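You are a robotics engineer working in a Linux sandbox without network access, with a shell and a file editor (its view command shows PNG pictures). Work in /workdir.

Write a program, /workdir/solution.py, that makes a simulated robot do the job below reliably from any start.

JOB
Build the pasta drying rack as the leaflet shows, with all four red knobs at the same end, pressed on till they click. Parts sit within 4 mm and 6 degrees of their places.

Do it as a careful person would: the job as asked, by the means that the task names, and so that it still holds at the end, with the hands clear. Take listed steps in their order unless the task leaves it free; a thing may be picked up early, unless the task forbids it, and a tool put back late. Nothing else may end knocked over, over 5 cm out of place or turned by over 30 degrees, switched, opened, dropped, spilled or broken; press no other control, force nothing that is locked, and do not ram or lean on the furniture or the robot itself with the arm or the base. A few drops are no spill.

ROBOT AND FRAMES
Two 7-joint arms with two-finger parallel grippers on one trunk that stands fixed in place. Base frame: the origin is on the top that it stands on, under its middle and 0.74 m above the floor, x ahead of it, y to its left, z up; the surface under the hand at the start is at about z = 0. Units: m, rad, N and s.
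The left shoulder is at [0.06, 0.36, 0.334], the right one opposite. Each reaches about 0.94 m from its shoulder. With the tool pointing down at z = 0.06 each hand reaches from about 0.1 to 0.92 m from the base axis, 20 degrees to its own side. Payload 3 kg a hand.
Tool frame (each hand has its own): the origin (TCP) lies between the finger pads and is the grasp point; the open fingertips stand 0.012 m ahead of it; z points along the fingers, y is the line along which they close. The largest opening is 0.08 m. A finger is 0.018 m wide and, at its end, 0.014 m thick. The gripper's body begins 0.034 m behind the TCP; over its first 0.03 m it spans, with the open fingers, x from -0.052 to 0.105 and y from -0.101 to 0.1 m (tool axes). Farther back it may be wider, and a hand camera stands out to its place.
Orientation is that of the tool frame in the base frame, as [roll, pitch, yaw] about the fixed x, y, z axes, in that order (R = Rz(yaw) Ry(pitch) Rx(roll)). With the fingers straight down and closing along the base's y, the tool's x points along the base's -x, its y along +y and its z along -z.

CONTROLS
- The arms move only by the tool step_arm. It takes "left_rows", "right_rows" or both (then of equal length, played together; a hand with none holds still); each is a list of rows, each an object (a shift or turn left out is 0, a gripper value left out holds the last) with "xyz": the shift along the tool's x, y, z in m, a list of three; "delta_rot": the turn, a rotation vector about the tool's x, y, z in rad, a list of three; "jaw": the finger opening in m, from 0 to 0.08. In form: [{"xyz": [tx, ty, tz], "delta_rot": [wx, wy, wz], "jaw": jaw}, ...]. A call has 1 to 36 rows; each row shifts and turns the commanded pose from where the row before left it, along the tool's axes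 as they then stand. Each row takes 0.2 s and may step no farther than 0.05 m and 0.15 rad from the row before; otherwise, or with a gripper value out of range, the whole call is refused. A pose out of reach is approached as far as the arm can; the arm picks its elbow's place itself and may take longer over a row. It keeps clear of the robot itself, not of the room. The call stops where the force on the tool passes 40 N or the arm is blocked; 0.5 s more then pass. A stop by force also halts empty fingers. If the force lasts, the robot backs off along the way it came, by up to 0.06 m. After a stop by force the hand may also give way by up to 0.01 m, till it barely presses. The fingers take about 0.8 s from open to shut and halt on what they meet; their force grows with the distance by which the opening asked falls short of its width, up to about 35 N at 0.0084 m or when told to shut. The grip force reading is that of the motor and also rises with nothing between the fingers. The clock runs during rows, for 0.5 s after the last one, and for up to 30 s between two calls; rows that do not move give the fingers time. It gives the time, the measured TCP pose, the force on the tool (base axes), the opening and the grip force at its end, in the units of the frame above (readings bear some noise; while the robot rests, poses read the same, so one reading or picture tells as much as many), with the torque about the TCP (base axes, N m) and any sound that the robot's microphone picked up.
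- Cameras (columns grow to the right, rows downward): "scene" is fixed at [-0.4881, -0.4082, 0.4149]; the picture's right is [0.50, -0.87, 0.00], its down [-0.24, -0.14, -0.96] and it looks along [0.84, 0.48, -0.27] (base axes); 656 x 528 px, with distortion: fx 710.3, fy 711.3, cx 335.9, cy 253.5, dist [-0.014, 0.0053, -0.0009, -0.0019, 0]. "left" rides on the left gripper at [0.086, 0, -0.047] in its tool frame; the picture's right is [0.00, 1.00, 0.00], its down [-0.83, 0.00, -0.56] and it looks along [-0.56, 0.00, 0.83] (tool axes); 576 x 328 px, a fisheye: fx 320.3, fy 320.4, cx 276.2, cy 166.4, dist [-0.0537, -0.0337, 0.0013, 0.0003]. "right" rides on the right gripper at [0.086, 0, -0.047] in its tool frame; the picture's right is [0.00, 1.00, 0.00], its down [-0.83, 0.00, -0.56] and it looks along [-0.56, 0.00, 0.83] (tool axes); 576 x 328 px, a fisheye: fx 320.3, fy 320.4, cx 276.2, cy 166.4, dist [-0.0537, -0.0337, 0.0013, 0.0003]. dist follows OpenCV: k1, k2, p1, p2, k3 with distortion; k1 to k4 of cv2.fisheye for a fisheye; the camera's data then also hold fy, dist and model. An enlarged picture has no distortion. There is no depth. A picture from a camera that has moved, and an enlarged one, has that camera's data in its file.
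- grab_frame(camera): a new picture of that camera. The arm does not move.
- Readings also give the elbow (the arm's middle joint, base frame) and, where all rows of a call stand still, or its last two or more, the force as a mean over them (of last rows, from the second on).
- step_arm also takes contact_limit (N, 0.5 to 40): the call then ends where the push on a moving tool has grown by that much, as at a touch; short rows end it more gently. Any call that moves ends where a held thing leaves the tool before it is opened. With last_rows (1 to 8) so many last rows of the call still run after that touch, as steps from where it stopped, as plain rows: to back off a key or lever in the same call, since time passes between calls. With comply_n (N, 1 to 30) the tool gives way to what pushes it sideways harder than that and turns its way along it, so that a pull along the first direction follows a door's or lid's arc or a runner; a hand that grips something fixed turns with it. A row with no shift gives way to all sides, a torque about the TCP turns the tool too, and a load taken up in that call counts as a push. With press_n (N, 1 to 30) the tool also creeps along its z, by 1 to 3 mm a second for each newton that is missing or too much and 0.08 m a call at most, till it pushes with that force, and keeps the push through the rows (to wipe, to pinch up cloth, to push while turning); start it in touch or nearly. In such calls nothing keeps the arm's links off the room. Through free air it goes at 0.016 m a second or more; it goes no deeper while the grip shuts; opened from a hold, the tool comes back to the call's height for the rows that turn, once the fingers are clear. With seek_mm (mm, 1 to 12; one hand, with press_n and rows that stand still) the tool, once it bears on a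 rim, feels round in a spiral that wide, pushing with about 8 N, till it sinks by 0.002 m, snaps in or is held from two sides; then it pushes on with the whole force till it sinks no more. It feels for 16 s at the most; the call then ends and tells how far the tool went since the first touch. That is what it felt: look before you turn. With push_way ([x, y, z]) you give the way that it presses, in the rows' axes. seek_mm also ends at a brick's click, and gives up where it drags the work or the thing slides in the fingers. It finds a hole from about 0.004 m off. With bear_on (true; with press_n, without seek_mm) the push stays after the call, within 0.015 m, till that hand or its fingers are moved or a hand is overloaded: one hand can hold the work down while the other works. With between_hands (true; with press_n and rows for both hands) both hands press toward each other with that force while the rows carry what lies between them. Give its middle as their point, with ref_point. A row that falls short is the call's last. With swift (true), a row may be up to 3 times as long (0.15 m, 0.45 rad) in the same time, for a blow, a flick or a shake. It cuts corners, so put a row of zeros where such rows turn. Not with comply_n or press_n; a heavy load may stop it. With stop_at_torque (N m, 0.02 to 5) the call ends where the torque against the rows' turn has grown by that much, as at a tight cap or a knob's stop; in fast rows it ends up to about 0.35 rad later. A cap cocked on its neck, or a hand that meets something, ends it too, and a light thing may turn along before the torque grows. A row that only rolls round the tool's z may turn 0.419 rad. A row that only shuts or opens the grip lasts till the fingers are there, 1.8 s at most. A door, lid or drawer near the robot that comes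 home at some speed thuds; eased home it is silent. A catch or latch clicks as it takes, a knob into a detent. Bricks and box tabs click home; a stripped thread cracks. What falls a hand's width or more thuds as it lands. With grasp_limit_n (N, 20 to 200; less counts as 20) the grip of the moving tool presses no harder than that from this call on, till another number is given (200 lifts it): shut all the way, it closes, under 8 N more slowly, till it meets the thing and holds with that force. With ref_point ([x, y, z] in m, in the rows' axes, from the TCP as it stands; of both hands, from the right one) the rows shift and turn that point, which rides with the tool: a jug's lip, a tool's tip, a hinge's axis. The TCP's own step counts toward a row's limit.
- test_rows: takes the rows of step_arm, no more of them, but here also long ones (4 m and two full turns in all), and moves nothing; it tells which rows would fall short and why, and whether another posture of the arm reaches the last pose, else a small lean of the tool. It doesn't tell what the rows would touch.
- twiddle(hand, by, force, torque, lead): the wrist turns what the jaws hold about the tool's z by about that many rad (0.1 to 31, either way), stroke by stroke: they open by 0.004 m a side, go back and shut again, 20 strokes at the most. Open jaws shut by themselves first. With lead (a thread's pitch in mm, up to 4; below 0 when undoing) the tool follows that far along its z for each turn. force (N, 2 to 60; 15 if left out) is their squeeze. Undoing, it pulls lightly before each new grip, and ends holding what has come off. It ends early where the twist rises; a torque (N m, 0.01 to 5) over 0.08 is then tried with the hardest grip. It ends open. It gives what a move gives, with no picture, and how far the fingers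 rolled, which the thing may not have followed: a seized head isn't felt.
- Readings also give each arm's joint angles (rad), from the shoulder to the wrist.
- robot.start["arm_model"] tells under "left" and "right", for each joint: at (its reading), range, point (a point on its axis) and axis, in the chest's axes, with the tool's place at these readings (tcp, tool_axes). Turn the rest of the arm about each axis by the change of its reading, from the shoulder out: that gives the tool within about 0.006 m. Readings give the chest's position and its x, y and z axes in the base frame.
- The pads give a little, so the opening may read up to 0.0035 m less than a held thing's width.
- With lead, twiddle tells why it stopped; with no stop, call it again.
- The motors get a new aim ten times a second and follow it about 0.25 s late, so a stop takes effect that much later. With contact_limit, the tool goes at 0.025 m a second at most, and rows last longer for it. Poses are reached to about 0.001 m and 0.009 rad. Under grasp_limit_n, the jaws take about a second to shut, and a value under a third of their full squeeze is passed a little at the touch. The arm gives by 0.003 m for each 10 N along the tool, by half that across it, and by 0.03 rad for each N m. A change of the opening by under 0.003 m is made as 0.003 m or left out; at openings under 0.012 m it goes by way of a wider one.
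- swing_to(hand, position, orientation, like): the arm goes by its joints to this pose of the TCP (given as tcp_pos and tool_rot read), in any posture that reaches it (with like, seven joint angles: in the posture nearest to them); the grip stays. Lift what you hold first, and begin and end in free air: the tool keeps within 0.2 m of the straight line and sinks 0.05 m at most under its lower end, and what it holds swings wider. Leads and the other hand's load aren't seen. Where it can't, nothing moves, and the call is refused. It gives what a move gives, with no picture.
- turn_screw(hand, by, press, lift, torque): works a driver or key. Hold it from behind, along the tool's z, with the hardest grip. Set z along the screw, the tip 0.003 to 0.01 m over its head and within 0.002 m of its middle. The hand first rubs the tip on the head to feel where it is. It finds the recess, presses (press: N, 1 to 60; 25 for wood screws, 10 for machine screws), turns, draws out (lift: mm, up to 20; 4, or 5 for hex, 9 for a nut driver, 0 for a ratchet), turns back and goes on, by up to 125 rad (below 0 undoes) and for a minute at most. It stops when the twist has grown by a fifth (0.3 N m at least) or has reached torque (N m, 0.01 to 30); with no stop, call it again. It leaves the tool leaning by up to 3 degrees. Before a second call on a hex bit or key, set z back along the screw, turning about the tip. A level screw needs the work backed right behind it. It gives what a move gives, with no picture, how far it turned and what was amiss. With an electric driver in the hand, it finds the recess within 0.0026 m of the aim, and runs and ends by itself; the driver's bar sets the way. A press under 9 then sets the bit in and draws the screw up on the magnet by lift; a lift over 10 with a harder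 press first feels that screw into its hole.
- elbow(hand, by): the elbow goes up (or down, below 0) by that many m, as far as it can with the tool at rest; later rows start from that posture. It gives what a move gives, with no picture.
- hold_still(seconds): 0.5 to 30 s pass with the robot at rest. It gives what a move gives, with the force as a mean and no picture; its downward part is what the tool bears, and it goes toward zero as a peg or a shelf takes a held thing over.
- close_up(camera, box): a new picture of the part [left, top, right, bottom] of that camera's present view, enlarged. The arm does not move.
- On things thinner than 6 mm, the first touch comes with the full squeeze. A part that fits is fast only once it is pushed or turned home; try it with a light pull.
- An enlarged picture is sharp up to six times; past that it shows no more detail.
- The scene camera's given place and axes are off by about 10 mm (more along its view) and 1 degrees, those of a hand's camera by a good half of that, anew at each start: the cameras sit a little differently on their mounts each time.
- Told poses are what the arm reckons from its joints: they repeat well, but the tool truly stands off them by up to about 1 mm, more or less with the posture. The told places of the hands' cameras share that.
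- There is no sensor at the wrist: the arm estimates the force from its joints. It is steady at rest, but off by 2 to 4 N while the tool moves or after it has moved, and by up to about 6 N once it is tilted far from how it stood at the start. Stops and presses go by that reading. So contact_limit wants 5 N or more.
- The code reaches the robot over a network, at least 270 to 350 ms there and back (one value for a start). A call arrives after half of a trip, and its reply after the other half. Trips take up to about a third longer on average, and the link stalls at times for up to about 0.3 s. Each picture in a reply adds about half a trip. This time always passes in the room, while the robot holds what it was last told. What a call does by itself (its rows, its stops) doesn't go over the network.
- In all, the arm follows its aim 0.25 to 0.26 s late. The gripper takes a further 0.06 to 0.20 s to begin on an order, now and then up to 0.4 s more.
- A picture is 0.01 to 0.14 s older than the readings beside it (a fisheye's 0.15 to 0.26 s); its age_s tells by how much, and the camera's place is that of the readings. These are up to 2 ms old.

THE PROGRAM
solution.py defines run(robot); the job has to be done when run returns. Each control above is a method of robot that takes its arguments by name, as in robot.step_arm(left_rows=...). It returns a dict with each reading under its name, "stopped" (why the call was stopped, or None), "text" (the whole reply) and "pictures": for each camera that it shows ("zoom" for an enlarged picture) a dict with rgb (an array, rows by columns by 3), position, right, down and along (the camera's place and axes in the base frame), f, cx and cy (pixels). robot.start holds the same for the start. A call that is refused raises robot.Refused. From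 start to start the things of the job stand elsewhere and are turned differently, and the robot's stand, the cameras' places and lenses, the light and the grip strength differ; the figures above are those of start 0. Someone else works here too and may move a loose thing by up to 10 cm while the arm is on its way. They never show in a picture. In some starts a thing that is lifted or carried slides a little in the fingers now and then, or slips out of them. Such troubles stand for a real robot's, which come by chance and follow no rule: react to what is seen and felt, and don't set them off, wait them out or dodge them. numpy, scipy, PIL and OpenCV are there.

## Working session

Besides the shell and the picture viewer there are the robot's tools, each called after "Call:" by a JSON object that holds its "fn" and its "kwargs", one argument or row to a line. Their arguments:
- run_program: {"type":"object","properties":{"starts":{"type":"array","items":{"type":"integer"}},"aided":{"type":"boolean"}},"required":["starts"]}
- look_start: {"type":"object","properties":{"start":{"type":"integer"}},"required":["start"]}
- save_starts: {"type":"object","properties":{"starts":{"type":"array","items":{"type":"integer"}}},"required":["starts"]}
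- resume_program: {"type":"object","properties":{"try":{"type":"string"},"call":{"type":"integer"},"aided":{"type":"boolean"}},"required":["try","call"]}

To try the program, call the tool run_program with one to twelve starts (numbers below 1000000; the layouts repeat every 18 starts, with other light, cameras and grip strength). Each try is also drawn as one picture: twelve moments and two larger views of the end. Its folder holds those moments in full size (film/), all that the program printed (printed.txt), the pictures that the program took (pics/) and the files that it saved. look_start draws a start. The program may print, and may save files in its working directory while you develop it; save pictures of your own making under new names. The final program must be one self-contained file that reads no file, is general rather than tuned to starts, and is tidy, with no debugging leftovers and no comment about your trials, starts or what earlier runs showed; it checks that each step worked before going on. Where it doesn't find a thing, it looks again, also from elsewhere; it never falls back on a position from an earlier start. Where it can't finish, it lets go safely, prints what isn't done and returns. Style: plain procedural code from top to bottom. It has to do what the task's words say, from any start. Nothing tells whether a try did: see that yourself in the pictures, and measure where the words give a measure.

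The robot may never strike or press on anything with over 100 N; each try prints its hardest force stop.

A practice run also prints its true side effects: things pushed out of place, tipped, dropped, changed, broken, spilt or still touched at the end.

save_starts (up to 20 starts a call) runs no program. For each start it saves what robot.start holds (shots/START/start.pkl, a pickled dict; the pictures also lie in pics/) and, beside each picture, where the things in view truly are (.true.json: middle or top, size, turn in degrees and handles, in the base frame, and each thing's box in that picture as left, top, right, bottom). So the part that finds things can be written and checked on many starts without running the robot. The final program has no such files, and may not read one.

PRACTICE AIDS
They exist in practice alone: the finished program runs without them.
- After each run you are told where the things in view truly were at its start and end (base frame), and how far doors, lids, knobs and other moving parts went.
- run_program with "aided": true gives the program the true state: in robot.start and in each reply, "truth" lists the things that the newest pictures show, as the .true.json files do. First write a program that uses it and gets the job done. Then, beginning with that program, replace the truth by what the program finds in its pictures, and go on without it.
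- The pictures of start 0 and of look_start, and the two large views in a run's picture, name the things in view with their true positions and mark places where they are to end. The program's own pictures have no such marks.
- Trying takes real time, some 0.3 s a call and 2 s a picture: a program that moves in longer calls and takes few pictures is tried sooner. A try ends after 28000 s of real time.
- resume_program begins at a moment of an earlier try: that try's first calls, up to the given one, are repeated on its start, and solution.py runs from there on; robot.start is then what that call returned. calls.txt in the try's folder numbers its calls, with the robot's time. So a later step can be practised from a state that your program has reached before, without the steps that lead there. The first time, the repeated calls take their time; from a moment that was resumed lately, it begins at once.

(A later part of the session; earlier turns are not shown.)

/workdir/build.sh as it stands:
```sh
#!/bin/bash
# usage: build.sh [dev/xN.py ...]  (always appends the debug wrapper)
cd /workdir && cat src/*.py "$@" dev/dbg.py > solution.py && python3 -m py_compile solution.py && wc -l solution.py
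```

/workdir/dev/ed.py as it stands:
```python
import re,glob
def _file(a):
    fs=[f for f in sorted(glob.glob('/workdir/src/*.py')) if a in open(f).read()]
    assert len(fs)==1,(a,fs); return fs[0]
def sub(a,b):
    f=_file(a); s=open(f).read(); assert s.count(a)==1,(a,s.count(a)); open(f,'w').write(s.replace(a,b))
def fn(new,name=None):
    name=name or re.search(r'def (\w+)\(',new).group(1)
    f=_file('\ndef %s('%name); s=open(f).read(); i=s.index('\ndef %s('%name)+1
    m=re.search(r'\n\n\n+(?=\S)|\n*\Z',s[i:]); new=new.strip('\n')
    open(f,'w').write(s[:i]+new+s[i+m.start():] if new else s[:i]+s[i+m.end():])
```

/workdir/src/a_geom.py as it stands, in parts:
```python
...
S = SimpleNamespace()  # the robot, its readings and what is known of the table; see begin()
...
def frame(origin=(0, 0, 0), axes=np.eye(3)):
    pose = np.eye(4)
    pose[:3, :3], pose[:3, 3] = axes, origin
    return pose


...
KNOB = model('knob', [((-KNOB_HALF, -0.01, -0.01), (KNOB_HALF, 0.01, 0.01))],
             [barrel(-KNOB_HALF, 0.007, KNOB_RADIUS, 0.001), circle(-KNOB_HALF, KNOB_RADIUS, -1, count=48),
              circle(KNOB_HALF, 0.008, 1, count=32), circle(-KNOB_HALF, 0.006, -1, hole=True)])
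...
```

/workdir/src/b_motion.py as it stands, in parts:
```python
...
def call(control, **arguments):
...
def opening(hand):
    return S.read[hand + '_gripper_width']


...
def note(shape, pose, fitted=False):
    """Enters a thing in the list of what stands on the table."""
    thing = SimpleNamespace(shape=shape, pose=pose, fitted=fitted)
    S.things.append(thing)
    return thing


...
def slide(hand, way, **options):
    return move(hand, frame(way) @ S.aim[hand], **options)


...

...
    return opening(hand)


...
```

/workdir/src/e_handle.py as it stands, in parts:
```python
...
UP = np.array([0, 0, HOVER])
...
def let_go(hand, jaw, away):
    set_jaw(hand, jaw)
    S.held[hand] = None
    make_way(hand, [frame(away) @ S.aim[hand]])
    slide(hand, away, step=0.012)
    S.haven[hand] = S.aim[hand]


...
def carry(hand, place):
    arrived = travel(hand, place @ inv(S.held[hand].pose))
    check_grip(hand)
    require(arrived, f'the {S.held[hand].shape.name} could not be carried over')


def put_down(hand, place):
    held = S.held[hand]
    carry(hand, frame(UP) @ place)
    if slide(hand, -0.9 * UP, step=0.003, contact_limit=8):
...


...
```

Call:
{"fn": "resume_program", "kwargs": {
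  "try": "040_start164",
  "call": 432,
  "aided": true
}}

```text
start 164: the program ran to its end; ended at 1913 s after 380 calls; force stops 0; side effects: none; picture: runs/043_start164/film.png
truly, at the start (base frame, m): pasta rack base middle [0.237, -0.005, 0.019], turned 51.0 degrees; flour tray middle [0.393, -0.261, 0.018], turned -95.0 degrees; rack upright middle [0.315, -0.362, 0.094], turned -95.0 degrees; rack upright middle [0.31, -0.427, 0.094], turned -95.0 degrees; drying rod middle [0.242, 0.364, 0.027], turned 168.0 degrees; drying rod middle [0.291, 0.354, 0.027], turned 168.0 degrees; drying rod middle [0.34, 0.343, 0.027], turned 168.0 degrees; drying rod middle [0.389, 0.332, 0.027], turned -12.0 degrees; rod knob middle [0.242, -0.211, 0.021], turned -5.0 degrees; rod knob middle [0.237, -0.271, 0.021], turned -5.0 degrees; rod knob middle [0.301, -0.216, 0.021], turned -5.0 degrees; rod knob middle [0.297, -0.276, 0.021], turned -5.0 degrees; pasta rack leaflet middle [0.582, 0.263, 0.133], turned -88.0 degrees; upright board middle [0.318, -0.318, 0.015], turned -95.0 degrees; gingham napkin middle [0.326, -0.618, 0.021], its own corners [[0.291, -0.567, 0.0], [0.237, -0.638, 0.0], [0.436, -0.716, 0.0], [0.397, -0.549, 0.0]], 32% lying open
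truly, at the end (base frame, m): pasta rack base middle [0.37, 0.034, 0.019], turned 90.0 degrees; flour tray middle [0.371, 0.034, 0.04], turned -89.0 degrees; rack upright middle [0.37, -0.056, 0.094], turned -90.0 degrees; rack upright middle [0.37, 0.125, 0.094], turned -90.0 degrees; drying rod middle [0.435, 0.036, 0.159], turned -180.0 degrees; drying rod middle [0.392, 0.04, 0.159], turned -180.0 degrees; drying rod middle [0.348, 0.042, 0.159], turned -180.0 degrees; drying rod middle [0.304, 0.041, 0.159], turned -180.0 degrees; rod knob middle [0.242, -0.211, 0.021], turned -5.0 degrees; rod knob middle [0.237, -0.271, 0.021], turned -5.0 degrees; rod knob middle [0.301, -0.216, 0.021], turned -5.0 degrees; rod knob middle [0.199, 0.04, 0.011], turned 0.0 degrees; upright board middle [0.318, -0.318, 0.015], turned -95.0 degrees; gingham napkin middle [0.326, -0.618, 0.021], its own corners [[0.291, -0.567, 0.0], [0.237, -0.638, 0.0], [0.436, -0.716, 0.0], [0.397, -0.549, 0.0]], 32% lying open; rod board middle [0.316, 0.348, 0.014], turned -102.0 degrees
```

```bash
cd /workdir && grep ROLL runs/043_start164/trace.txt | sort -s -k2,2
```

```text
ROLL 0 [-0.7  8.1  0. ]
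ROLL 0 [-1.1  2.2  0.2]
ROLL 0 [-0.7  0.6 -0.5]
ROLL 0 [-1.7 -0.6 -0.1]
ROLL 0 [-0.9 -2.3 -0. ]
ROLL 1 [ -0.8 -14.9  -0.1]
ROLL 1 [ -0.9 -18.1  -0.3]
ROLL 1 [ 0.2  0.2 -0.7]
ROLL 1 [ 0.   0.3 -0.3]
ROLL 1 [-0.8 17.8 -0.1]
ROLL 2 [ 0.1  2.1 -0.4]
ROLL 2 [-0.3 -0.8 -0.6]
ROLL 2 [-0.8  0.3 -0.5]
ROLL 2 [-0.3 -2.1  0.1]
ROLL 2 [-0.3 -0.1 -0.1]
ROLL 3 [-1.  -0.1 -0.4]
ROLL 3 [-0.6 -0.3 -0.4]
ROLL 3 [-0.3 -0.3 -0.4]
ROLL 3 [-0.2 -1.   0. ]
ROLL 3 [ 0.  -0.3 -0.2]
```

```bash
cd /workdir && python3 - <<'X'
import sys; sys.path.insert(0,'dev')
from ed import *
fn('''def put_down(hand, place):
    held = S.held[hand]
    carry(hand, frame(UP) @ place)
    if slide(hand, -0.9 * UP, step=0.003, contact_limit=8):
        slide(hand, -0.12 * UP, step=0.0008, contact_limit=8)
    if held.shape is KNOB:  # gripped anew as it rests, it does not roll off when it is let go
        set_jaw(hand, held.width + 0.003, 0)
    note(held.shape, place)
    let_go(hand, held.jaw, UP)
''')
fn('''def set_jaw(hand, *widths):
    call('step_arm', **{hand + '_rows': [{'jaw': width} for width in widths]})
    return opening(hand)
''')
X
grep -n "def put_back" -A11 src/e_handle.py | head -3; cat kin.sh; time ./kin.sh 0 1 2 3 4 5 6 7 8
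```

```text
148:def put_back(hand):
149-    """Lays down what the hand holds: where it was taken from, or at a spare place if it cannot get there."""
150-    if laden(hand):
#!/bin/bash
cd /workdir; timeout 570 python3 dev/kin.py "$@" > tmp/kin.txt 2>&1
sed "s/r u\[[^ ]* //g; s/'l:slip_knob_on\/lay_fingers:things': -[012].[0-9], 'l:fit_knob\/slide_both:things': -[012].[0-9]//; s/PRINT The rack is built/OK/; s/l k\[[^ ]*/k/g; s/PUT[^ ]*/P/g" tmp/kin.txt | awk '/^[0-9]/{printf "\n%s",$0;next}{printf "%s",$0}' | cut -c1-480

0: 94s 524 calls base [350. 125. -90.] {'l:fit_rod/steer:things': -2.0, 'r:retire/travel:other': -12.3, 'l:fit_rod/lay_fingers:things': -0.7, }   r t[0,0,0][0,0,180] l r[0,-15,0][30,0,0] l r[0,-15,0][20,0,0] l r[0,-15,0] l r[0,30,180] K K k P K k P K OK.
1: 83s 520 calls base [370. 150. -90.] {'l:fit_rod/steer:things': -2.0, 'r:retire/travel:other': -12.1, 'l:fit_rod/lay_fingers:things': -0.7, }   r t[0,0,180] l r[0,-15,0][20,0,0] l r[0,0,0][10,0,0] l r[0,-15,0] l r[0,-15,0] K K K k P K OK.
2: 107s 566 calls base [370.  35. -90.] {'l:fit_rod/lay_fingers:things': -0.7, 'l:_pd/put_down:things': -2.7, 'l:put_down/let_go:things': -1.0}   r t[0,0,0][0,0,180] l r[0,-15,0][20,0,0] l r[0,-15,0][10,0,0] l r[0,30,180] l r[-11,-20,4] k P K k P K k P K k P K OK.
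3: 118s 592 calls base [370.  40. -90.] {'l:fit_rod/lay_fingers:things': -0.7, 'l:_pd/put_down:things': -1.7, 'l:put_down/let_go:things': -0.9}   r t[0,0,0][0,0,180] l r[0,-15,0][20,0,0] l r[0,-15,0][10,0,0] l r[12,29,-174] r r[0,0,0][-10,0,0] P l r[0,0,0] k P K k    SHORT left 4.9    SHORT left 4.7 P K k P K k P K OK.
4: 82s 492 calls base [350. 105. -90.] {'l:thread_rod/steer:things': -3.1, 'r:retire/travel:other': -12.0, 'l:fit_rod/lay_fingers:things': -0.7, }   r t[0,0,0][0,0,180] l r[10,-15,-3][40,0,0] l r[0,-15,0][20,0,0] l r[0,30,180] l r[0,30,180] K K K k P K OK.
5: 78s 508 calls base [370. 200. -90.] {'l:fit_rod/steer:things': -2.0, 'r:retire/travel:other': -12.4, 'l:fit_rod/lay_fingers:things': -0.7, }   r t[0,0,0][0,0,180] l r[0,-15,0][20,0,0] l r[0,0,0][10,0,0] l r[0,0,0] l r[0,-15,0] K K K K OK.
6: 87s 500 calls base [370. 110. -90.] {'l:thread_rod/let_go:other': -2.8, 'r:retire/travel:other': -12.3, 'l:fit_rod/lay_fingers:things': -0.7, }   r t[0,0,0][0,0,180] l r[0,-15,0][20,0,0] l r[0,-15,0][10,0,0] l r[12,29,-174] l r[12,29,-174] K K k P K k P K OK.
7: 82s 499 calls base [370.  70. -90.] {'l:fit_rod/lay_fingers:things': -0.7}   r t[0,0,0][0,0,180] l r[10,-15,-3][30,0,0] l r[0,-15,0][10,0,0] l r[0,30,180] l r[0,45,180] K K K k P K OK.
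8: 82s 504 calls base [370. 135. -90.] {'r:retire/travel:other': -12.1, 'l:fit_rod/lay_fingers:things': -0.7, }   r t[0,0,0][0,0,180] l r[0,-10,0][20,0,0] l r[0,0,0][10,0,0] l r[0,-15,0] l r[0,30,180] K K K k P K OK.
real	7m22.953s
user	13m4.244s
sys	0m3.642s
```

```bash
cd /workdir && ./kin.sh 9 10 11 12 13 14 15 16 17 | sed "s/{.*}//; s/l r\[[^ ]*//g"; echo; ./build.sh
```

```text
9: 74s 481 calls base [370. 135. -90.]    r t[0,0,0][0,0,180]     K K K K OK.
10: 92s 539 calls base [360. 175. -90.]    r t[0,0,0][0,0,180]     K K k P K k P K OK.
11: 85s 513 calls base [370. 150. -90.]    r t[0,0,0][0,0,180]     K K K k P K OK.
12: 98s 532 calls base [390.  90. -85.]    r t[0,0,0][0,0,180]     K k P K k P K k P K OK.
13: 118s 384 calls base [370.  -0. -90.]    r t[0,0,0][0,0,180]    r r[0,0,0] P  k P PRINT Setback: no knob is where it seemed to be. PRINT Setback: the left hand found no place to look from. PRINT Setback: the left hand found no place to look from. PRINT Setback: the left hand found no place to look from. PRINT Giving up,as 4 tries have failed. Not done: knob 1,knob 2,knob 3,knob 4,truing up. PRINT
14: 74s 477 calls base [370. 135. -85.]    r t[0,0,0][0,0,180]     K K K K OK.
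15: 110s 551 calls base [370.  60. -90.]    r t[0,0,0][0,0,180]    r r[0,0,0][-10,0,0] P  K k P K k P K k P K OK.
16: 110s 550 calls base [370.   5. -90.]    r t[0,0,0][0,0,180]     K k P K k P K k P K OK.
17: 101s 533 calls base [350. 100. -90.]    r t[0,0,180]     K k P K k P K k P K OK.

1824 solution.py
```

Call:
{"fn": "run_program", "kwargs": {
  "starts": [160,170,171,172,173,174,175,176,177,182,183,179],
  "aided": true
}}

```text
start 160: the program ran to its end; ended at 1753 s after 473 calls; force stops 0; side effects: none; picture: runs/044_start160/film.png
truly, at the start (base frame, m): pasta rack base middle [0.228, -0.006, 0.019], turned -1.0 degrees; flour tray middle [0.446, -0.198, 0.018], turned -15.0 degrees; rack upright middle [0.387, -0.362, 0.094], turned -84.0 degrees; rack upright middle [0.394, -0.426, 0.094], turned -84.0 degrees; drying rod middle [0.251, 0.367, 0.027], turned 153.0 degrees; drying rod middle [0.296, 0.345, 0.027], turned 153.0 degrees; drying rod middle [0.341, 0.322, 0.027], turned 153.0 degrees; drying rod middle [0.385, 0.299, 0.027], turned -27.0 degrees; rod knob middle [0.288, -0.227, 0.021], turned 6.0 degrees; rod knob middle [0.294, -0.286, 0.021], turned 6.0 degrees; rod knob middle [0.347, -0.22, 0.021], turned 6.0 degrees; rod knob middle [0.354, -0.28, 0.021], turned 6.0 degrees; pasta rack leaflet middle [0.602, 0.263, 0.133], turned -92.0 degrees; upright board middle [0.383, -0.317, 0.015], turned -84.0 degrees; gingham napkin middle [0.326, -0.618, 0.021], its own corners [[0.291, -0.567, 0.0], [0.237, -0.638, 0.0], [0.437, -0.716, 0.0], [0.397, -0.549, 0.0]], 32% lying open
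truly, at the end (base frame, m): pasta rack base middle [0.371, 0.004, 0.019], turned -90.0 degrees; flour tray middle [0.446, -0.198, 0.018], turned -15.0 degrees; rack upright middle [0.332, -0.37, 0.07], turned -84.0 degrees; rack upright middle [0.371, 0.094, 0.094], turned 90.0 degrees; drying rod middle [0.251, 0.367, 0.027], turned 153.0 degrees; drying rod middle [0.296, 0.345, 0.027], turned 153.0 degrees; drying rod middle [0.341, 0.322, 0.027], turned 153.0 degrees; drying rod middle [0.385, 0.299, 0.027], turned -27.0 degrees; rod knob middle [0.288, -0.227, 0.021], turned 6.0 degrees; rod knob middle [0.294, -0.286, 0.021], turned 6.0 degrees; rod knob middle [0.347, -0.22, 0.021], turned 6.0 degrees; rod knob middle [0.354, -0.28, 0.021], turned 6.0 degrees; gingham napkin middle [0.326, -0.618, 0.021], its own corners [[0.291, -0.567, 0.0], [0.237, -0.638, 0.0], [0.437, -0.716, 0.0], [0.397, -0.549, 0.0]], 32% lying open; upright board middle [0.383, -0.317, 0.015], turned -84.0 degrees; rod board middle [0.318, 0.333, 0.014], turned -117.0 degrees; pasta rack leaflet middle [0.602, 0.263, 0.133], turned -92.0 degrees
Setback: the upright missed its slot.
Setback: the upright missed its slot.
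Setback: the upright missed its slot.
Setback: no upright is to be seen.
Setback: no upright is to be seen.
Setback: no upright is to be seen.
Setback: no upright is to be seen.
Setback: no upright is to be seen.
Setback: no upright is to be seen.
Giving up, as 9 tries have failed. Not done: upright 2, the tray, rod 1, rod 2, rod 3, rod 4, knob 1, knob 2, knob 3, knob 4, truing up.

start 170: the program ran to its end; ended at 1537 s after 720 calls; force stops 0; side effects: none; picture: runs/044_start170/film.png
truly, at the start (base frame, m): pasta rack base middle [0.291, 0.128, 0.019], turned 93.0 degrees; flour tray middle [0.43, -0.101, 0.018], turned -125.0 degrees; rack upright middle [0.328, -0.21, 0.094], turned -90.0 degrees; rack upright middle [0.328, -0.275, 0.094], turned -90.0 degrees; drying rod middle [0.24, 0.502, 0.027], turned 175.0 degrees; drying rod middle [0.29, 0.497, 0.027], turned 175.0 degrees; drying rod middle [0.341, 0.492, 0.027], turned 175.0 degrees; drying rod middle [0.39, 0.488, 0.027], turned -5.0 degrees; rod knob middle [0.243, -0.065, 0.021], turned 0.0 degrees; rod knob middle [0.243, -0.125, 0.021], turned 0.0 degrees; rod knob middle [0.303, -0.065, 0.021], turned 0.0 degrees; rod knob middle [0.303, -0.125, 0.021], turned 0.0 degrees; pasta rack leaflet middle [0.581, 0.362, 0.133], turned -82.0 degrees; upright board middle [0.328, -0.165, 0.015], turned -90.0 degrees; rod board middle [0.315, 0.495, 0.014], turned -95.0 degrees
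truly, at the end (base frame, m): pasta rack base middle [0.37, 0.135, 0.019], turned 90.0 degrees; flour tray middle [0.369, 0.136, 0.04], turned -90.0 degrees; rack upright middle [0.37, 0.224, 0.094], turned 91.0 degrees; rack upright middle [0.37, 0.045, 0.094], turned 90.0 degrees; drying rod middle [0.436, 0.137, 0.159], turned -180.0 degrees; drying rod middle [0.392, 0.137, 0.159], turned 180.0 degrees; drying rod middle [0.348, 0.136, 0.159], turned -180.0 degrees; drying rod middle [0.304, 0.136, 0.159], turned -180.0 degrees; rod knob middle [0.349, 0.027, 0.159], turned 1.0 degrees; rod knob middle [0.437, 0.028, 0.159], turned 0.0 degrees; rod knob middle [0.305, 0.027, 0.159], turned 0.0 degrees; rod knob middle [0.392, 0.028, 0.159], turned 0.0 degrees; gingham napkin middle [0.326, -0.468, 0.021], its own corners [[0.291, -0.417, 0.0], [0.237, -0.488, 0.0], [0.437, -0.566, 0.0], [0.397, -0.399, 0.0]], 32% lying open; pasta rack leaflet middle [0.581, 0.362, 0.133], turned -82.0 degrees; rod board middle [0.316, 0.494, 0.014], turned -95.0 degrees
Setback: the rod slipped out of the fingers.
The rack is built.

start 171: the program ran to its end; ended at 1416 s after 673 calls; force stops 0; side effects: none; picture: runs/044_start171/film.png
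truly, at the start (base frame, m): pasta rack base middle [0.191, 0.157, 0.019], turned -166.0 degrees; flour tray middle [0.404, -0.114, 0.018], turned 83.0 degrees; rack upright middle [0.332, -0.206, 0.094], turned -107.0 degrees; rack upright middle [0.314, -0.268, 0.094], turned -107.0 degrees; drying rod middle [0.251, 0.443, 0.027], turned 170.0 degrees; drying rod middle [0.301, 0.435, 0.027], turned 170.0 degrees; drying rod middle [0.351, 0.426, 0.027], turned 170.0 degrees; drying rod middle [0.4, 0.418, 0.027], turned -10.0 degrees; rod knob middle [0.292, -0.043, 0.021], turned -17.0 degrees; rod knob middle [0.275, -0.1, 0.021], turned -17.0 degrees; rod knob middle [0.35, -0.06, 0.021], turned -17.0 degrees; rod knob middle [0.333, -0.117, 0.021], turned -17.0 degrees; pasta rack leaflet middle [0.574, 0.363, 0.133], turned -91.0 degrees; rod board middle [0.325, 0.43, 0.014], turned -100.0 degrees; upright board middle [0.345, -0.163, 0.015], turned -107.0 degrees
truly, at the end (base frame, m): pasta rack base middle [0.369, 0.134, 0.019], turned -90.0 degrees; flour tray middle [0.37, 0.134, 0.04], turned 90.0 degrees; rack upright middle [0.37, 0.225, 0.094], turned -90.0 degrees; rack upright middle [0.369, 0.044, 0.094], turned -90.0 degrees; drying rod middle [0.435, 0.136, 0.159], turned 180.0 degrees; drying rod middle [0.391, 0.136, 0.159], turned 179.0 degrees; drying rod middle [0.347, 0.136, 0.159], turned 180.0 degrees; drying rod middle [0.303, 0.136, 0.159], turned 180.0 degrees; rod knob middle [0.347, 0.027, 0.159], turned 0.0 degrees; rod knob middle [0.434, 0.027, 0.159], turned 0.0 degrees; rod knob middle [0.302, 0.027, 0.159], turned 0.0 degrees; rod knob middle [0.39, 0.027, 0.159], turned 0.0 degrees; gingham napkin middle [0.326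, -0.468, 0.021], its own corners [[0.291, -0.417, 0.0], [0.237, -0.488, 0.0], [0.437, -0.566, 0.0], [0.397, -0.399, 0.0]], 32% lying open; pasta rack leaflet middle [0.574, 0.363, 0.133], turned -91.0 degrees; rod board middle [0.326, 0.43, 0.014], turned -100.0 degrees
The rack is built.

start 172: the program ran to its end; ended at 1622 s after 712 calls; force stops 0; side effects: none; picture: runs/044_start172/film.png
truly, at the start (base frame, m): pasta rack base middle [0.136, 0.159, 0.019], turned 180.0 degrees; flour tray middle [0.354, -0.048, 0.018], turned -121.0 degrees; rack upright middle [0.271, -0.214, 0.094], turned -89.0 degrees; rack upright middle [0.272, -0.279, 0.094], turned -89.0 degrees; drying rod middle [0.194, 0.472, 0.027], turned -175.0 degrees; drying rod middle [0.244, 0.477, 0.027], turned -175.0 degrees; drying rod middle [0.295, 0.481, 0.027], turned -175.0 degrees; drying rod middle [0.344, 0.485, 0.027], turned 5.0 degrees; rod knob middle [0.183, -0.071, 0.021], turned 1.0 degrees; rod knob middle [0.184, -0.131, 0.021], turned 1.0 degrees; rod knob middle [0.243, -0.07, 0.021], turned 1.0 degrees; rod knob middle [0.244, -0.13, 0.021], turned 1.0 degrees; pasta rack leaflet middle [0.553, 0.433, 0.133], turned -90.0 degrees; rod board middle [0.269, 0.479, 0.014], turned -85.0 degrees; upright board middle [0.27, -0.169, 0.015], turned -89.0 degrees
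truly, at the end (base frame, m): pasta rack base middle [0.359, 0.18, 0.019], turned -90.0 degrees; flour tray middle [0.358, 0.181, 0.04], turned -90.0 degrees; rack upright middle [0.359, 0.269, 0.094], turned 90.0 degrees; rack upright middle [0.359, 0.09, 0.094], turned 90.0 degrees; drying rod middle [0.425, 0.182, 0.159], turned -180.0 degrees; drying rod middle [0.381, 0.181, 0.159], turned -180.0 degrees; drying rod middle [0.337, 0.182, 0.159], turned -180.0 degrees; drying rod middle [0.293, 0.181, 0.159], turned 180.0 degrees; rod knob middle [0.337, 0.073, 0.159], turned 0.0 degrees; rod knob middle [0.426, 0.073, 0.159], turned 1.0 degrees; rod knob middle [0.293, 0.072, 0.159], turned 0.0 degrees; rod knob middle [0.382, 0.072, 0.159], turned 0.0 degrees; pasta rack leaflet middle [0.553, 0.433, 0.133], turned -90.0 degrees; gingham napkin middle [0.276, -0.468, 0.021], its own corners [[0.241, -0.417, 0.0], [0.187, -0.488, 0.0], [0.387, -0.566, 0.0], [0.347, -0.399, 0.0]], 32% lying open; rod board middle [0.269, 0.479, 0.014], turned -85.0 degrees
The rack is built.

start 173: the program ran to its end; ended at 1605 s after 731 calls; force stops 0; side effects: none; picture: runs/044_start173/film.png
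truly, at the start (base frame, m): pasta rack base middle [0.317, 0.15, 0.019], turned -97.0 degrees; flour tray middle [0.429, -0.099, 0.018], turned -33.0 degrees; rack upright middle [0.318, -0.198, 0.094], turned -89.0 degrees; rack upright middle [0.319, -0.263, 0.094], turned -89.0 degrees; drying rod middle [0.253, 0.446, 0.027], turned -165.0 degrees; drying rod middle [0.302, 0.459, 0.027], turned -165.0 degrees; drying rod middle [0.351, 0.473, 0.027], turned -165.0 degrees; drying rod middle [0.399, 0.486, 0.027], turned 15.0 degrees; rod knob middle [0.231, -0.055, 0.021], turned 1.0 degrees; rod knob middle [0.232, -0.115, 0.021], turned 1.0 degrees; rod knob middle [0.291, -0.054, 0.021], turned 1.0 degrees; rod knob middle [0.292, -0.114, 0.021], turned 1.0 degrees; pasta rack leaflet middle [0.609, 0.427, 0.133], turned -91.0 degrees; rod board middle [0.326, 0.466, 0.014], turned -75.0 degrees
truly, at the end (base frame, m): pasta rack base middle [0.37, 0.151, 0.019], turned -90.0 degrees; flour tray middle [0.37, 0.153, 0.04], turned -90.0 degrees; rack upright middle [0.37, 0.242, 0.094], turned 90.0 degrees; rack upright middle [0.37, 0.061, 0.094], turned 90.0 degrees; drying rod middle [0.436, 0.153, 0.159], turned -179.0 degrees; drying rod middle [0.392, 0.153, 0.159], turned -180.0 degrees; drying rod middle [0.348, 0.153, 0.159], turned -180.0 degrees; drying rod middle [0.303, 0.153, 0.159], turned -180.0 degrees; rod knob middle [0.348, 0.044, 0.159], turned 0.0 degrees; rod knob middle [0.437, 0.044, 0.159], turned 1.0 degrees; rod knob middle [0.304, 0.044, 0.159], turned 0.0 degrees; rod knob middle [0.393, 0.044, 0.159], turned 0.0 degrees; gingham napkin middle [0.326, -0.468, 0.021], its own corners [[0.291, -0.417, 0.0], [0.237, -0.488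, 0.0], [0.437, -0.566, 0.0], [0.397, -0.399, 0.0]], 32% lying open; pasta rack leaflet middle [0.609, 0.427, 0.133], turned -91.0 degrees; rod board middle [0.326, 0.466, 0.014], turned -75.0 degrees
Setback: the base did not follow the hand.
The rack is built.

start 174: the program ran to its end; ended at 1744 s after 763 calls; force stops 0; side effects: none; picture: runs/044_start174/film.png
truly, at the start (base frame, m): pasta rack base middle [0.246, 0.094, 0.019], turned -175.0 degrees; flour tray middle [0.432, -0.103, 0.018], turned -49.0 degrees; rack upright middle [0.329, -0.258, 0.094], turned -86.0 degrees; rack upright middle [0.334, -0.323, 0.094], turned -86.0 degrees; drying rod middle [0.258, 0.348, 0.027], turned -171.0 degrees; drying rod middle [0.308, 0.355, 0.027], turned -171.0 degrees; drying rod middle [0.358, 0.363, 0.027], turned -171.0 degrees; drying rod middle [0.407, 0.371, 0.027], turned 9.0 degrees; rod knob middle [0.233, -0.12, 0.021], turned 4.0 degrees; rod knob middle [0.238, -0.18, 0.021], turned 4.0 degrees; rod knob middle [0.293, -0.115, 0.021], turned 4.0 degrees; rod knob middle [0.297, -0.175, 0.021], turned 4.0 degrees; pasta rack leaflet middle [0.607, 0.304, 0.133], turned -88.0 degrees; upright board middle [0.325, -0.213, 0.015], turned -86.0 degrees; rod board middle [0.332, 0.359, 0.014], turned -81.0 degrees
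truly, at the end (base frame, m): pasta rack base middle [0.381, 0.091, 0.019], turned -85.0 degrees; flour tray middle [0.381, 0.09, 0.04], turned 94.0 degrees; rack upright middle [0.373, 0.181, 0.094], turned 95.0 degrees; rack upright middle [0.389, 0.002, 0.094], turned 95.0 degrees; drying rod middle [0.446, 0.099, 0.159], turned -175.0 degrees; drying rod middle [0.403, 0.095, 0.159], turned -175.0 degrees; drying rod middle [0.359, 0.091, 0.159], turned -175.0 degrees; drying rod middle [0.315, 0.087, 0.159], turned -175.0 degrees; rod knob middle [0.413, -0.013, 0.159], turned 5.0 degrees; rod knob middle [0.457, -0.01, 0.159], turned 5.0 degrees; rod knob middle [0.325, -0.021, 0.159], turned 6.0 degrees; rod knob middle [0.369, -0.017, 0.159], turned -175.0 degrees; gingham napkin middle [0.326, -0.518, 0.021], its own corners [[0.291, -0.467, 0.0], [0.237, -0.538, 0.0], [0.437, -0.616, 0.0], [0.397, -0.449, 0.0]], 32% lying open; rod board middle [0.333, 0.359, 0.014], turned -81.0 degrees; pasta rack leaflet middle [0.607, 0.304, 0.133], turned -88.0 degrees
Setback: the fingers missed the base.
The rack is built.

start 175: the program ran to its end; ended at 1997 s after 846 calls; force stops 0; side effects: none; picture: runs/044_start175/film.png
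truly, at the start (base frame, m): pasta rack base middle [0.241, -0.017, 0.019], turned 144.0 degrees; flour tray middle [0.408, -0.242, 0.018], turned -24.0 degrees; rack upright middle [0.33, -0.349, 0.094], turned -85.0 degrees; rack upright middle [0.335, -0.414, 0.094], turned -85.0 degrees; drying rod middle [0.253, 0.299, 0.027], turned 178.0 degrees; drying rod middle [0.304, 0.297, 0.027], turned 178.0 degrees; drying rod middle [0.354, 0.295, 0.027], turned 178.0 degrees; drying rod middle [0.404, 0.293, 0.027], turned -2.0 degrees; rod knob middle [0.233, -0.212, 0.021], turned 5.0 degrees; rod knob middle [0.238, -0.272, 0.021], turned 5.0 degrees; rod knob middle [0.292, -0.207, 0.021], turned 5.0 degrees; rod knob middle [0.298, -0.266, 0.021], turned 5.0 degrees; pasta rack leaflet middle [0.574, 0.194, 0.133], turned -89.0 degrees; upright board middle [0.326, -0.304, 0.015], turned -85.0 degrees
truly, at the end (base frame, m): pasta rack base middle [0.37, 0.0, 0.019], turned 90.0 degrees; flour tray middle [0.371, -0.001, 0.04], turned -90.0 degrees; rack upright middle [0.371, -0.09, 0.094], turned 90.0 degrees; rack upright middle [0.37, 0.09, 0.094], turned 90.0 degrees; drying rod middle [0.436, 0.002, 0.159], turned -180.0 degrees; drying rod middle [0.392, 0.002, 0.159], turned 0.0 degrees; drying rod middle [0.349, 0.002, 0.159], turned -180.0 degrees; drying rod middle [0.305, 0.001, 0.159], turned -180.0 degrees; rod knob middle [0.393, -0.107, 0.159], turned 0.0 degrees; rod knob middle [0.437, -0.107, 0.159], turned -180.0 degrees; rod knob middle [0.306, -0.108, 0.159], turned 1.0 degrees; rod knob middle [0.349, -0.108, 0.159], turned 0.0 degrees; gingham napkin middle [0.326, -0.618, 0.021], its own corners [[0.291, -0.567, 0.0], [0.237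, -0.638, 0.0], [0.437, -0.716, 0.0], [0.397, -0.549, 0.0]], 32% lying open; upright board middle [0.328, -0.304, 0.015], turned -85.0 degrees; rod board middle [0.33, 0.297, 0.014], turned -93.0 degrees; pasta rack leaflet middle [0.574, 0.194, 0.133], turned -89.0 degrees
Setback: the rod slipped out of the fingers.
Setback: the knob slipped out of the fingers.
The rack is built.

start 176: the program ran to its end; ended at 1486 s after 686 calls; force stops 0; side effects: none; picture: runs/044_start176/film.png
truly, at the start (base frame, m): pasta rack base middle [0.256, 0.154, 0.019], turned 14.0 degrees; flour tray middle [0.43, -0.068, 0.018], turned -90.0 degrees; rack upright middle [0.422, -0.2, 0.094], turned -72.0 degrees; rack upright middle [0.442, -0.262, 0.094], turned -72.0 degrees; drying rod middle [0.239, 0.398, 0.027], turned -170.0 degrees; drying rod middle [0.289, 0.406, 0.027], turned -170.0 degrees; drying rod middle [0.339, 0.415, 0.027], turned -170.0 degrees; drying rod middle [0.387, 0.423, 0.027], turned 10.0 degrees; rod knob middle [0.297, -0.088, 0.021], turned 18.0 degrees; rod knob middle [0.315, -0.145, 0.021], turned 18.0 degrees; rod knob middle [0.354, -0.07, 0.021], turned 18.0 degrees; rod knob middle [0.372, -0.127, 0.021], turned 18.0 degrees; pasta rack leaflet middle [0.585, 0.349, 0.133], turned -91.0 degrees; rod board middle [0.313, 0.411, 0.014], turned -80.0 degrees; upright board middle [0.408, -0.157, 0.015], turned -72.0 degrees
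truly, at the end (base frame, m): pasta rack base middle [0.359, 0.132, 0.019], turned 90.0 degrees; flour tray middle [0.359, 0.132, 0.04], turned -89.0 degrees; rack upright middle [0.359, 0.222, 0.094], turned 90.0 degrees; rack upright middle [0.36, 0.041, 0.094], turned 90.0 degrees; drying rod middle [0.426, 0.134, 0.159], turned -180.0 degrees; drying rod middle [0.381, 0.134, 0.159], turned -180.0 degrees; drying rod middle [0.338, 0.133, 0.159], turned -180.0 degrees; drying rod middle [0.293, 0.133, 0.159], turned -179.0 degrees; rod knob middle [0.382, 0.025, 0.159], turned 0.0 degrees; rod knob middle [0.426, 0.025, 0.159], turned 0.0 degrees; rod knob middle [0.294, 0.024, 0.159], turned 1.0 degrees; rod knob middle [0.339, 0.024, 0.159], turned 1.0 degrees; gingham napkin middle [0.326, -0.468, 0.021], its own corners [[0.291, -0.417, 0.0], [0.237, -0.488, 0.0], [0.437, -0.566, 0.0], [0.397, -0.399, 0.0]], 32% lying open; pasta rack leaflet middle [0.585, 0.349, 0.133], turned -91.0 degrees; rod board middle [0.313, 0.411, 0.014], turned -80.0 degrees
Setback: the base has been moved.
The rack is built.

start 177: the program ran to its end; ended at 1774 s after 804 calls; force stops 0; side effects: none; picture: runs/044_start177/film.png
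truly, at the start (base frame, m): pasta rack base middle [0.339, -0.02, 0.019], turned 0.0 degrees; flour tray middle [0.432, -0.208, 0.018], turned -73.0 degrees; rack upright middle [0.326, -0.301, 0.094], turned -100.0 degrees; rack upright middle [0.315, -0.365, 0.094], turned -100.0 degrees; drying rod middle [0.257, 0.364, 0.027], turned -164.0 degrees; drying rod middle [0.306, 0.378, 0.027], turned -164.0 degrees; drying rod middle [0.355, 0.392, 0.027], turned -164.0 degrees; drying rod middle [0.402, 0.406, 0.027], turned 16.0 degrees; rod knob middle [0.266, -0.144, 0.021], turned -10.0 degrees; rod knob middle [0.256, -0.203, 0.021], turned -10.0 degrees; rod knob middle [0.326, -0.154, 0.021], turned -10.0 degrees; rod knob middle [0.316, -0.213, 0.021], turned -10.0 degrees; pasta rack leaflet middle [0.597, 0.302, 0.133], turned -93.0 degrees; upright board middle [0.334, -0.256, 0.015], turned -100.0 degrees
truly, at the end (base frame, m): pasta rack base middle [0.371, 0.06, 0.019], turned 90.0 degrees; flour tray middle [0.371, 0.06, 0.04], turned -90.0 degrees; rack upright middle [0.371, 0.15, 0.094], turned -90.0 degrees; rack upright middle [0.371, -0.03, 0.094], turned -90.0 degrees; drying rod middle [0.437, 0.061, 0.159], turned -180.0 degrees; drying rod middle [0.393, 0.061, 0.159], turned 180.0 degrees; drying rod middle [0.349, 0.061, 0.159], turned 180.0 degrees; drying rod middle [0.305, 0.061, 0.159], turned -180.0 degrees; rod knob middle [0.348, -0.048, 0.159], turned 0.0 degrees; rod knob middle [0.437, -0.048, 0.159], turned -180.0 degrees; rod knob middle [0.305, -0.048, 0.159], turned 0.0 degrees; rod knob middle [0.392, -0.048, 0.159], turned 180.0 degrees; gingham napkin middle [0.326, -0.568, 0.021], its own corners [[0.291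, -0.517, 0.0], [0.237, -0.588, 0.0], [0.437, -0.666, 0.0], [0.397, -0.499, 0.0]], 32% lying open; rod board middle [0.33, 0.385, 0.014], turned -74.0 degrees; pasta rack leaflet middle [0.597, 0.302, 0.133], turned -93.0 degrees; upright board middle [0.334, -0.256, 0.015], turned -99.0 degrees
Setback: the rod slipped out of the fingers.
The rack is built.

start 182: the program ran to its end; ended at 1764 s after 758 calls; force stops 0; side effects: none; picture: runs/044_start182/film.png
truly, at the start (base frame, m): pasta rack base middle [0.237, -0.005, 0.019], turned 51.0 degrees; flour tray middle [0.393, -0.261, 0.018], turned -94.0 degrees; rack upright middle [0.315, -0.362, 0.094], turned -94.0 degrees; rack upright middle [0.31, -0.427, 0.094], turned -94.0 degrees; drying rod middle [0.242, 0.364, 0.027], turned 168.0 degrees; drying rod middle [0.291, 0.354, 0.027], turned 168.0 degrees; drying rod middle [0.34, 0.343, 0.027], turned 168.0 degrees; drying rod middle [0.389, 0.332, 0.027], turned -12.0 degrees; rod knob middle [0.242, -0.211, 0.021], turned -5.0 degrees; rod knob middle [0.237, -0.271, 0.021], turned -5.0 degrees; rod knob middle [0.301, -0.216, 0.021], turned -5.0 degrees; rod knob middle [0.297, -0.276, 0.021], turned -5.0 degrees; pasta rack leaflet middle [0.582, 0.263, 0.133], turned -88.0 degrees; upright board middle [0.319, -0.318, 0.015], turned -94.0 degrees
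truly, at the end (base frame, m): pasta rack base middle [0.37, 0.035, 0.019], turned 90.0 degrees; flour tray middle [0.371, 0.034, 0.04], turned -90.0 degrees; rack upright middle [0.37, -0.055, 0.094], turned -89.0 degrees; rack upright middle [0.37, 0.125, 0.094], turned -90.0 degrees; drying rod middle [0.436, 0.037, 0.159], turned -180.0 degrees; drying rod middle [0.392, 0.036, 0.159], turned -180.0 degrees; drying rod middle [0.348, 0.036, 0.159], turned -180.0 degrees; drying rod middle [0.304, 0.036, 0.159], turned -180.0 degrees; rod knob middle [0.393, -0.073, 0.159], turned 0.0 degrees; rod knob middle [0.437, -0.072, 0.159], turned 0.0 degrees; rod knob middle [0.304, -0.073, 0.159], turned -180.0 degrees; rod knob middle [0.348, -0.073, 0.159], turned 0.0 degrees; gingham napkin middle [0.326, -0.618, 0.021], its own corners [[0.291, -0.567, 0.0], [0.237, -0.638, 0.0], [0.437, -0.716, 0.0], [0.397, -0.549, 0.0]], 32% lying open; rod board middle [0.316, 0.348, 0.014], turned -102.0 degrees; upright board middle [0.319, -0.318, 0.015], turned -95.0 degrees; pasta rack leaflet middle [0.582, 0.263, 0.133], turned -88.0 degrees
The rack is built.

start 183: the program ran to its end; ended at 1833 s after 804 calls; force stops 0; side effects: none; picture: runs/044_start183/film.png
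truly, at the start (base frame, m): pasta rack base middle [0.229, -0.007, 0.019], turned -105.0 degrees; flour tray middle [0.403, -0.28, 0.018], turned 160.0 degrees; rack upright middle [0.304, -0.363, 0.094], turned -89.0 degrees; rack upright middle [0.305, -0.428, 0.094], turned -89.0 degrees; drying rod middle [0.257, 0.328, 0.027], turned -173.0 degrees; drying rod middle [0.307, 0.334, 0.027], turned -173.0 degrees; drying rod middle [0.357, 0.341, 0.027], turned -173.0 degrees; drying rod middle [0.406, 0.347, 0.027], turned 7.0 degrees; rod knob middle [0.216, -0.22, 0.021], turned 1.0 degrees; rod knob middle [0.217, -0.28, 0.021], turned 1.0 degrees; rod knob middle [0.276, -0.218, 0.021], turned 1.0 degrees; rod knob middle [0.277, -0.278, 0.021], turned 1.0 degrees; pasta rack leaflet middle [0.606, 0.233, 0.133], turned -89.0 degrees; rod board middle [0.332, 0.338, 0.014], turned -83.0 degrees; upright board middle [0.303, -0.318, 0.015], turned -89.0 degrees
truly, at the end (base frame, m): pasta rack base middle [0.369, 0.036, 0.019], turned -90.0 degrees; flour tray middle [0.37, 0.037, 0.04], turned 90.0 degrees; rack upright middle [0.37, -0.054, 0.094], turned 90.0 degrees; rack upright middle [0.369, 0.127, 0.094], turned 90.0 degrees; drying rod middle [0.436, 0.038, 0.159], turned -179.0 degrees; drying rod middle [0.392, 0.038, 0.159], turned -179.0 degrees; drying rod middle [0.348, 0.038, 0.159], turned -180.0 degrees; drying rod middle [0.304, 0.038, 0.159], turned -180.0 degrees; rod knob middle [0.393, -0.071, 0.159], turned 1.0 degrees; rod knob middle [0.437, -0.071, 0.159], turned 1.0 degrees; rod knob middle [0.304, -0.072, 0.159], turned 0.0 degrees; rod knob middle [0.348, -0.071, 0.159], turned 0.0 degrees; gingham napkin middle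 [0.326, -0.618, 0.021], its own corners [[0.291, -0.567, 0.0], [0.237, -0.638, 0.0], [0.437, -0.716, 0.0], [0.397, -0.549, 0.0]], 32% lying open; rod board middle [0.333, 0.338, 0.014], turned -83.0 degrees; upright board middle [0.303, -0.318, 0.015], turned -89.0 degrees; pasta rack leaflet middle [0.606, 0.233, 0.133], turned -89.0 degrees
The rack is built.

start 179: the program ran to its end; ended at 1580 s after 693 calls; force stops 0; side effects: none; picture: runs/044_start179/film.png
truly, at the start (base frame, m): pasta rack base middle [0.215, 0.112, 0.019], turned 165.0 degrees; flour tray middle [0.411, -0.115, 0.018], turned -107.0 degrees; rack upright middle [0.302, -0.258, 0.094], turned -94.0 degrees; rack upright middle [0.297, -0.323, 0.094], turned -94.0 degrees; drying rod middle [0.221, 0.39, 0.027], turned -179.0 degrees; drying rod middle [0.272, 0.391, 0.027], turned -179.0 degrees; drying rod middle [0.322, 0.392, 0.027], turned -179.0 degrees; drying rod middle [0.372, 0.393, 0.027], turned 1.0 degrees; rod knob middle [0.226, -0.108, 0.021], turned -4.0 degrees; rod knob middle [0.222, -0.168, 0.021], turned -4.0 degrees; rod knob middle [0.286, -0.112, 0.021], turned -4.0 degrees; rod knob middle [0.282, -0.171, 0.021], turned -4.0 degrees; pasta rack leaflet middle [0.544, 0.343, 0.133], turned -95.0 degrees; upright board middle [0.304, -0.213, 0.015], turned -94.0 degrees; rod board middle [0.297, 0.391, 0.014], turned -89.0 degrees
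truly, at the end (base frame, m): pasta rack base middle [0.349, 0.1, 0.019], turned 90.0 degrees; flour tray middle [0.349, 0.101, 0.04], turned -90.0 degrees; rack upright middle [0.349, 0.19, 0.094], turned -90.0 degrees; rack upright middle [0.349, 0.009, 0.094], turned -90.0 degrees; drying rod middle [0.415, 0.102, 0.159], turned -180.0 degrees; drying rod middle [0.371, 0.102, 0.159], turned -180.0 degrees; drying rod middle [0.327, 0.102, 0.159], turned 180.0 degrees; drying rod middle [0.283, 0.102, 0.159], turned -180.0 degrees; rod knob middle [0.327, -0.007, 0.159], turned 0.0 degrees; rod knob middle [0.415, -0.007, 0.159], turned 0.0 degrees; rod knob middle [0.283, -0.007, 0.159], turned 0.0 degrees; rod knob middle [0.371, -0.007, 0.159], turned 0.0 degrees; pasta rack leaflet middle [0.544, 0.343, 0.133], turned -95.0 degrees; gingham napkin middle [0.326, -0.518, 0.021], its own corners [[0.291, -0.467, 0.0], [0.237, -0.538, 0.0], [0.437, -0.616, 0.0], [0.397, -0.449, 0.0]], 32% lying open; rod board middle [0.297, 0.391, 0.014], turned -89.0 degrees
The rack is built.
```

```bash
cd /workdir && ./t 044_start160 'fit_upright' 52 190 'inspect\|find_rack'; grep -A14 '^13' tmp/kin.txt | tail -8 | cut -c1-200
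```

```text
== 044_start160
#62 150.1s > fit_upright [-0.09]
 best upright [24,25] T[393.9,-426.1,160.3][0.1,-0.3,96.0] d [0. 0. -0.1 1. -4.7 0.3] q 0.89
 locate upright [24,25] T[393.9,-426.1,160.4][0.1,-0.3,96.0] d [0. 0. 0. 0. -0.7 0. ] q 0.89
#67 169.3s > pick [right,uprightT[393.9,-426.1,160.4][0.1,-0.3,96.0],[T[0.0,0.0,-9.0][-180.0,0.0,-90.0],0.012,0.034,[
 locate upright [26] T[394.6,-426.5,160.4][0.1,-0.3,96.0] d [-0.4 -0.7 0. -0.1 -0. 0.1] q 0.96
 best upright [26] T[394.6,-426.5,160.4][0.0,-0.3,96.0] d [-0. -0. 0. -0.1 0. 0. ] q 0.96
 locate base [27,28] T[371.9,1.9,34.2][0.0,-0.1,-89.7] d [-1.5 -1. 0.5 0.2 -1.5 -3.1] q 0.82
 best upright [27,28] T[371.4,92.4,213.3][-0.2,-0.5,-89.1] d [1.1 1.6 0.9 -5. -4.9 4. ] q 0.85
 steer True [0.7,-0.2,0.2] [-0.2 1.8 -0.9]
 locate upright [29] T[370.9,91.5,162.0][-0.4,-0.3,-90.0] d [0. -0.1 -0. -1.5 -1.1 -0.8] q 0.92
#88 220.0s > fit_upright [0.09]
 best upright [30,31] T[387.3,-362.0,160.8][0.0,0.4,96.1] d [-0.2 -0.1 0.2 0.3 7.6 0. ] q 0.92
 locate upright [30,31] T[387.4,-362.0,160.8][0.0,0.5,96.1] d [-0. -0. 0. -0. 0.8 0. ] q 0.93
#93 240.0s > pick [right,uprightT[387.4,-362.0,160.8][0.0,0.5,96.1],[T[0.0,0.0,-9.0][-180.0,0.0,-90.0],0.012,0.034,[0
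 locate upright [32] T[387.7,-361.8,160.7][-0.0,0.5,96.0] d [0.1 -0.3 -0. -0.3 0. -0.7] q 0.97
 best upright [32] T[387.7,-361.8,160.7][-0.0,0.5,96.0] d [0. -0. -0. -0.2 -0. -0. ] q 0.97
 locate base [33,34] T[369.9,7.0,33.1][-0.1,-0.0,-89.7] d [-0.1 0.1 -0. -0.4 -0.2 1.8] q 0.55
 best upright [33,34] T[374.8,-87.4,213.9][0.2,-0.4,-89.2] d [-1. 2.4 -0.3 1.3 -3. 3.5] q 0.73
 #111 296.1s step_arm ["stopped in row 4 (right hand): ] r F
 #111 296.1s move [right,T[368.3,-83.9,168.1][-179.9,-0.0,-179.8]] -> False
 steer False [-0.5,0.8,5.2] [-1.1 -1.1 0.8]
#111 296.1s PRINT Setback: the upright missed its slot. ['fit_upright']
#125 335.6s > fit_upright [0.09]
 locate base [39,40] T[370.2,6.8,32.9][-0.0,-0.0,-89.7] d [0.1 0.1 -0.1 -0.2 -0.2 0. ] q 0.58
 best upright [39,40] T[370.0,-87.1,214.1][0.1,-0.2,-89.5] d [-0. -0. 2.2 -1. -0.5 3.1] q 0.65
 #137 379.5s step_arm ["stopped in row 4 (right hand): ] r F
 #137 379.5s move [right,T[368.7,-83.6,165.8][-180.0,-0.0,179.7]] -> False
 steer False [-0.1,1.2,7.3] [0.3 -0.5 0.8]
#137 379.5s PRINT Setback: the upright missed its slot. ['fit_upright']
#151 418.9s > fit_upright [0.09]
 locate base [45,46] T[370.1,6.8,33.1][-0.0,-0.0,-89.7] d [-0.1 0.1 -0. -0.3 -0.2 0.9] q 0.57
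 best upright [45,46] T[371.1,-87.3,212.1][0.0,0.2,-89.4] d [0.2 0.1 0.6 -2. 0. 1.9] q 0.63
 #163 462.4s step_arm ["stopped in row 3 (right hand): ] r F
 #163 462.4s move [right,T[368.5,-84.0,165.5][-179.8,-0.3,180.0]] -> False
 steer False [-0.1,-0.0,7.7] [-0.3 0.6 -0.7]
#163 462.4s PRINT Setback: the upright missed its slot. ['fit_upright']
#166 468.7s > put_down [right,T[387.7,-361.8,160.7][-0.0,0.5,96.0]]
 #168 479.3s step_arm ["stopped in row 12 (right hand): ] r 
 #168 479.3s move [right,T[389.8,-361.0,153.9][179.6,-0.0,5.5]] -> False
#182 521.3s > fit_upright [0.09]
 best upright [51,52] T[379.1,-363.7,144.9][-7.6,1.3,96.4] d [-0.8 8.7 -15.8 -133.3 14.7 7.4] q 0.36
 locate upright [51,52] T[379.3,-363.8,145.2][-7.5,1.4,96.4] d [-0.1 -0.2 0.2 2.5 0.2 0. ] q 0.38
#186 538.7s > survey [upright]
 best upright [65,66] T[387.2,11.9,152.3][-0.6,-0.3,-179.9] d [9.1 0.1 -8. -9.5 -6.8 1.6] q 0.43
 locate upright [65,66] T[387.0,12.1,152.4][-0.8,-0.5,-179.9] d [0.2 -0.1 0. -3.7 -3.1 -0.2] q 0.43
#220 699.4s > survey [upright]
#250 814.9s PRINT Setback: no upright is to be seen. ['fit_upright','fetch','next_loose']
#264 882.6s > fit_upright [0.09]
#264 882.6s > survey [upright]
#294 997.0s PRINT Setback: no upright is to be seen. ['fit_upright','fetch','next_loose']
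#308 1065.7s > fit_upright [0.09]
14: 74s 477 calls base [370. 135. -85.] {'l:fit_rod/lay_fingers:things': -0.7, 'r:retire/travel:other': -3.2, 'l:slip_knob_on/lay_fingers:things': -0.7, 'l:fit_knob/slide_both:things': -0.7}
   r u[0,0,90] r u[0,0,90] r t[0,0,0][0,0,180] l r[0,-15,0][30,0,0] l r[0,-15,0][20,0,0] l r[12,29,-174] l r[0,45,180] K K K K PRINT The rack is built.
15: 110s 551 calls base [370.  60. -90.] {'l:fit_rod/lay_fingers:things': -0.7, 'r:retire/travel:other': -12.7}
   r u[0,15,90] r u[0,15,90] r t[0,0,0][0,0,180] l r[0,-15,0][20,0,0] l r[0,-15,0][10,0,0] l r[12,29,-174] r r[0,0,0][-10,0,0] PUT[328,483,27,-74] l r[0,-15,0] K l k[0,0,180] PUT[327,-154,21,-100] K l
16: 110s 550 calls base [370.   5. -90.] {}
   r u[0,0,90] r u[0,0,90] r t[0,0,0][0,0,180] l r[0,-15,0][20,0,0] l r[0,-15,0][10,0,0] l r[0,30,180] l r[12,29,-174] K l k[0,0,90] PUT[180,-40,11,180] K l k[0,0,90] PUT[180,-40,11,180] K l k[0,0,90]
17: 101s 533 calls base [350. 100. -90.] {'r:retire/travel:other': -3.7, 'l:fit_rod/lay_fingers:things': -0.7, 'l:slip_knob_on/lay_fingers:things': -0.7, 'l:fit_knob/slide_both:things': -0.7}
   r u[0,15,90] r u[0,20,90] r t[0,0,180] l r[0,-15,0][30,0,0] l r[0,30,180][10,0,0] l r[12,29,-174] l r[12,29,-174] K l k[0,0,90][20,0,0] PUT[286,-111,21,-94] K l k[0,0,-90][-30,0,0] PUT[286,-111,21,
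```

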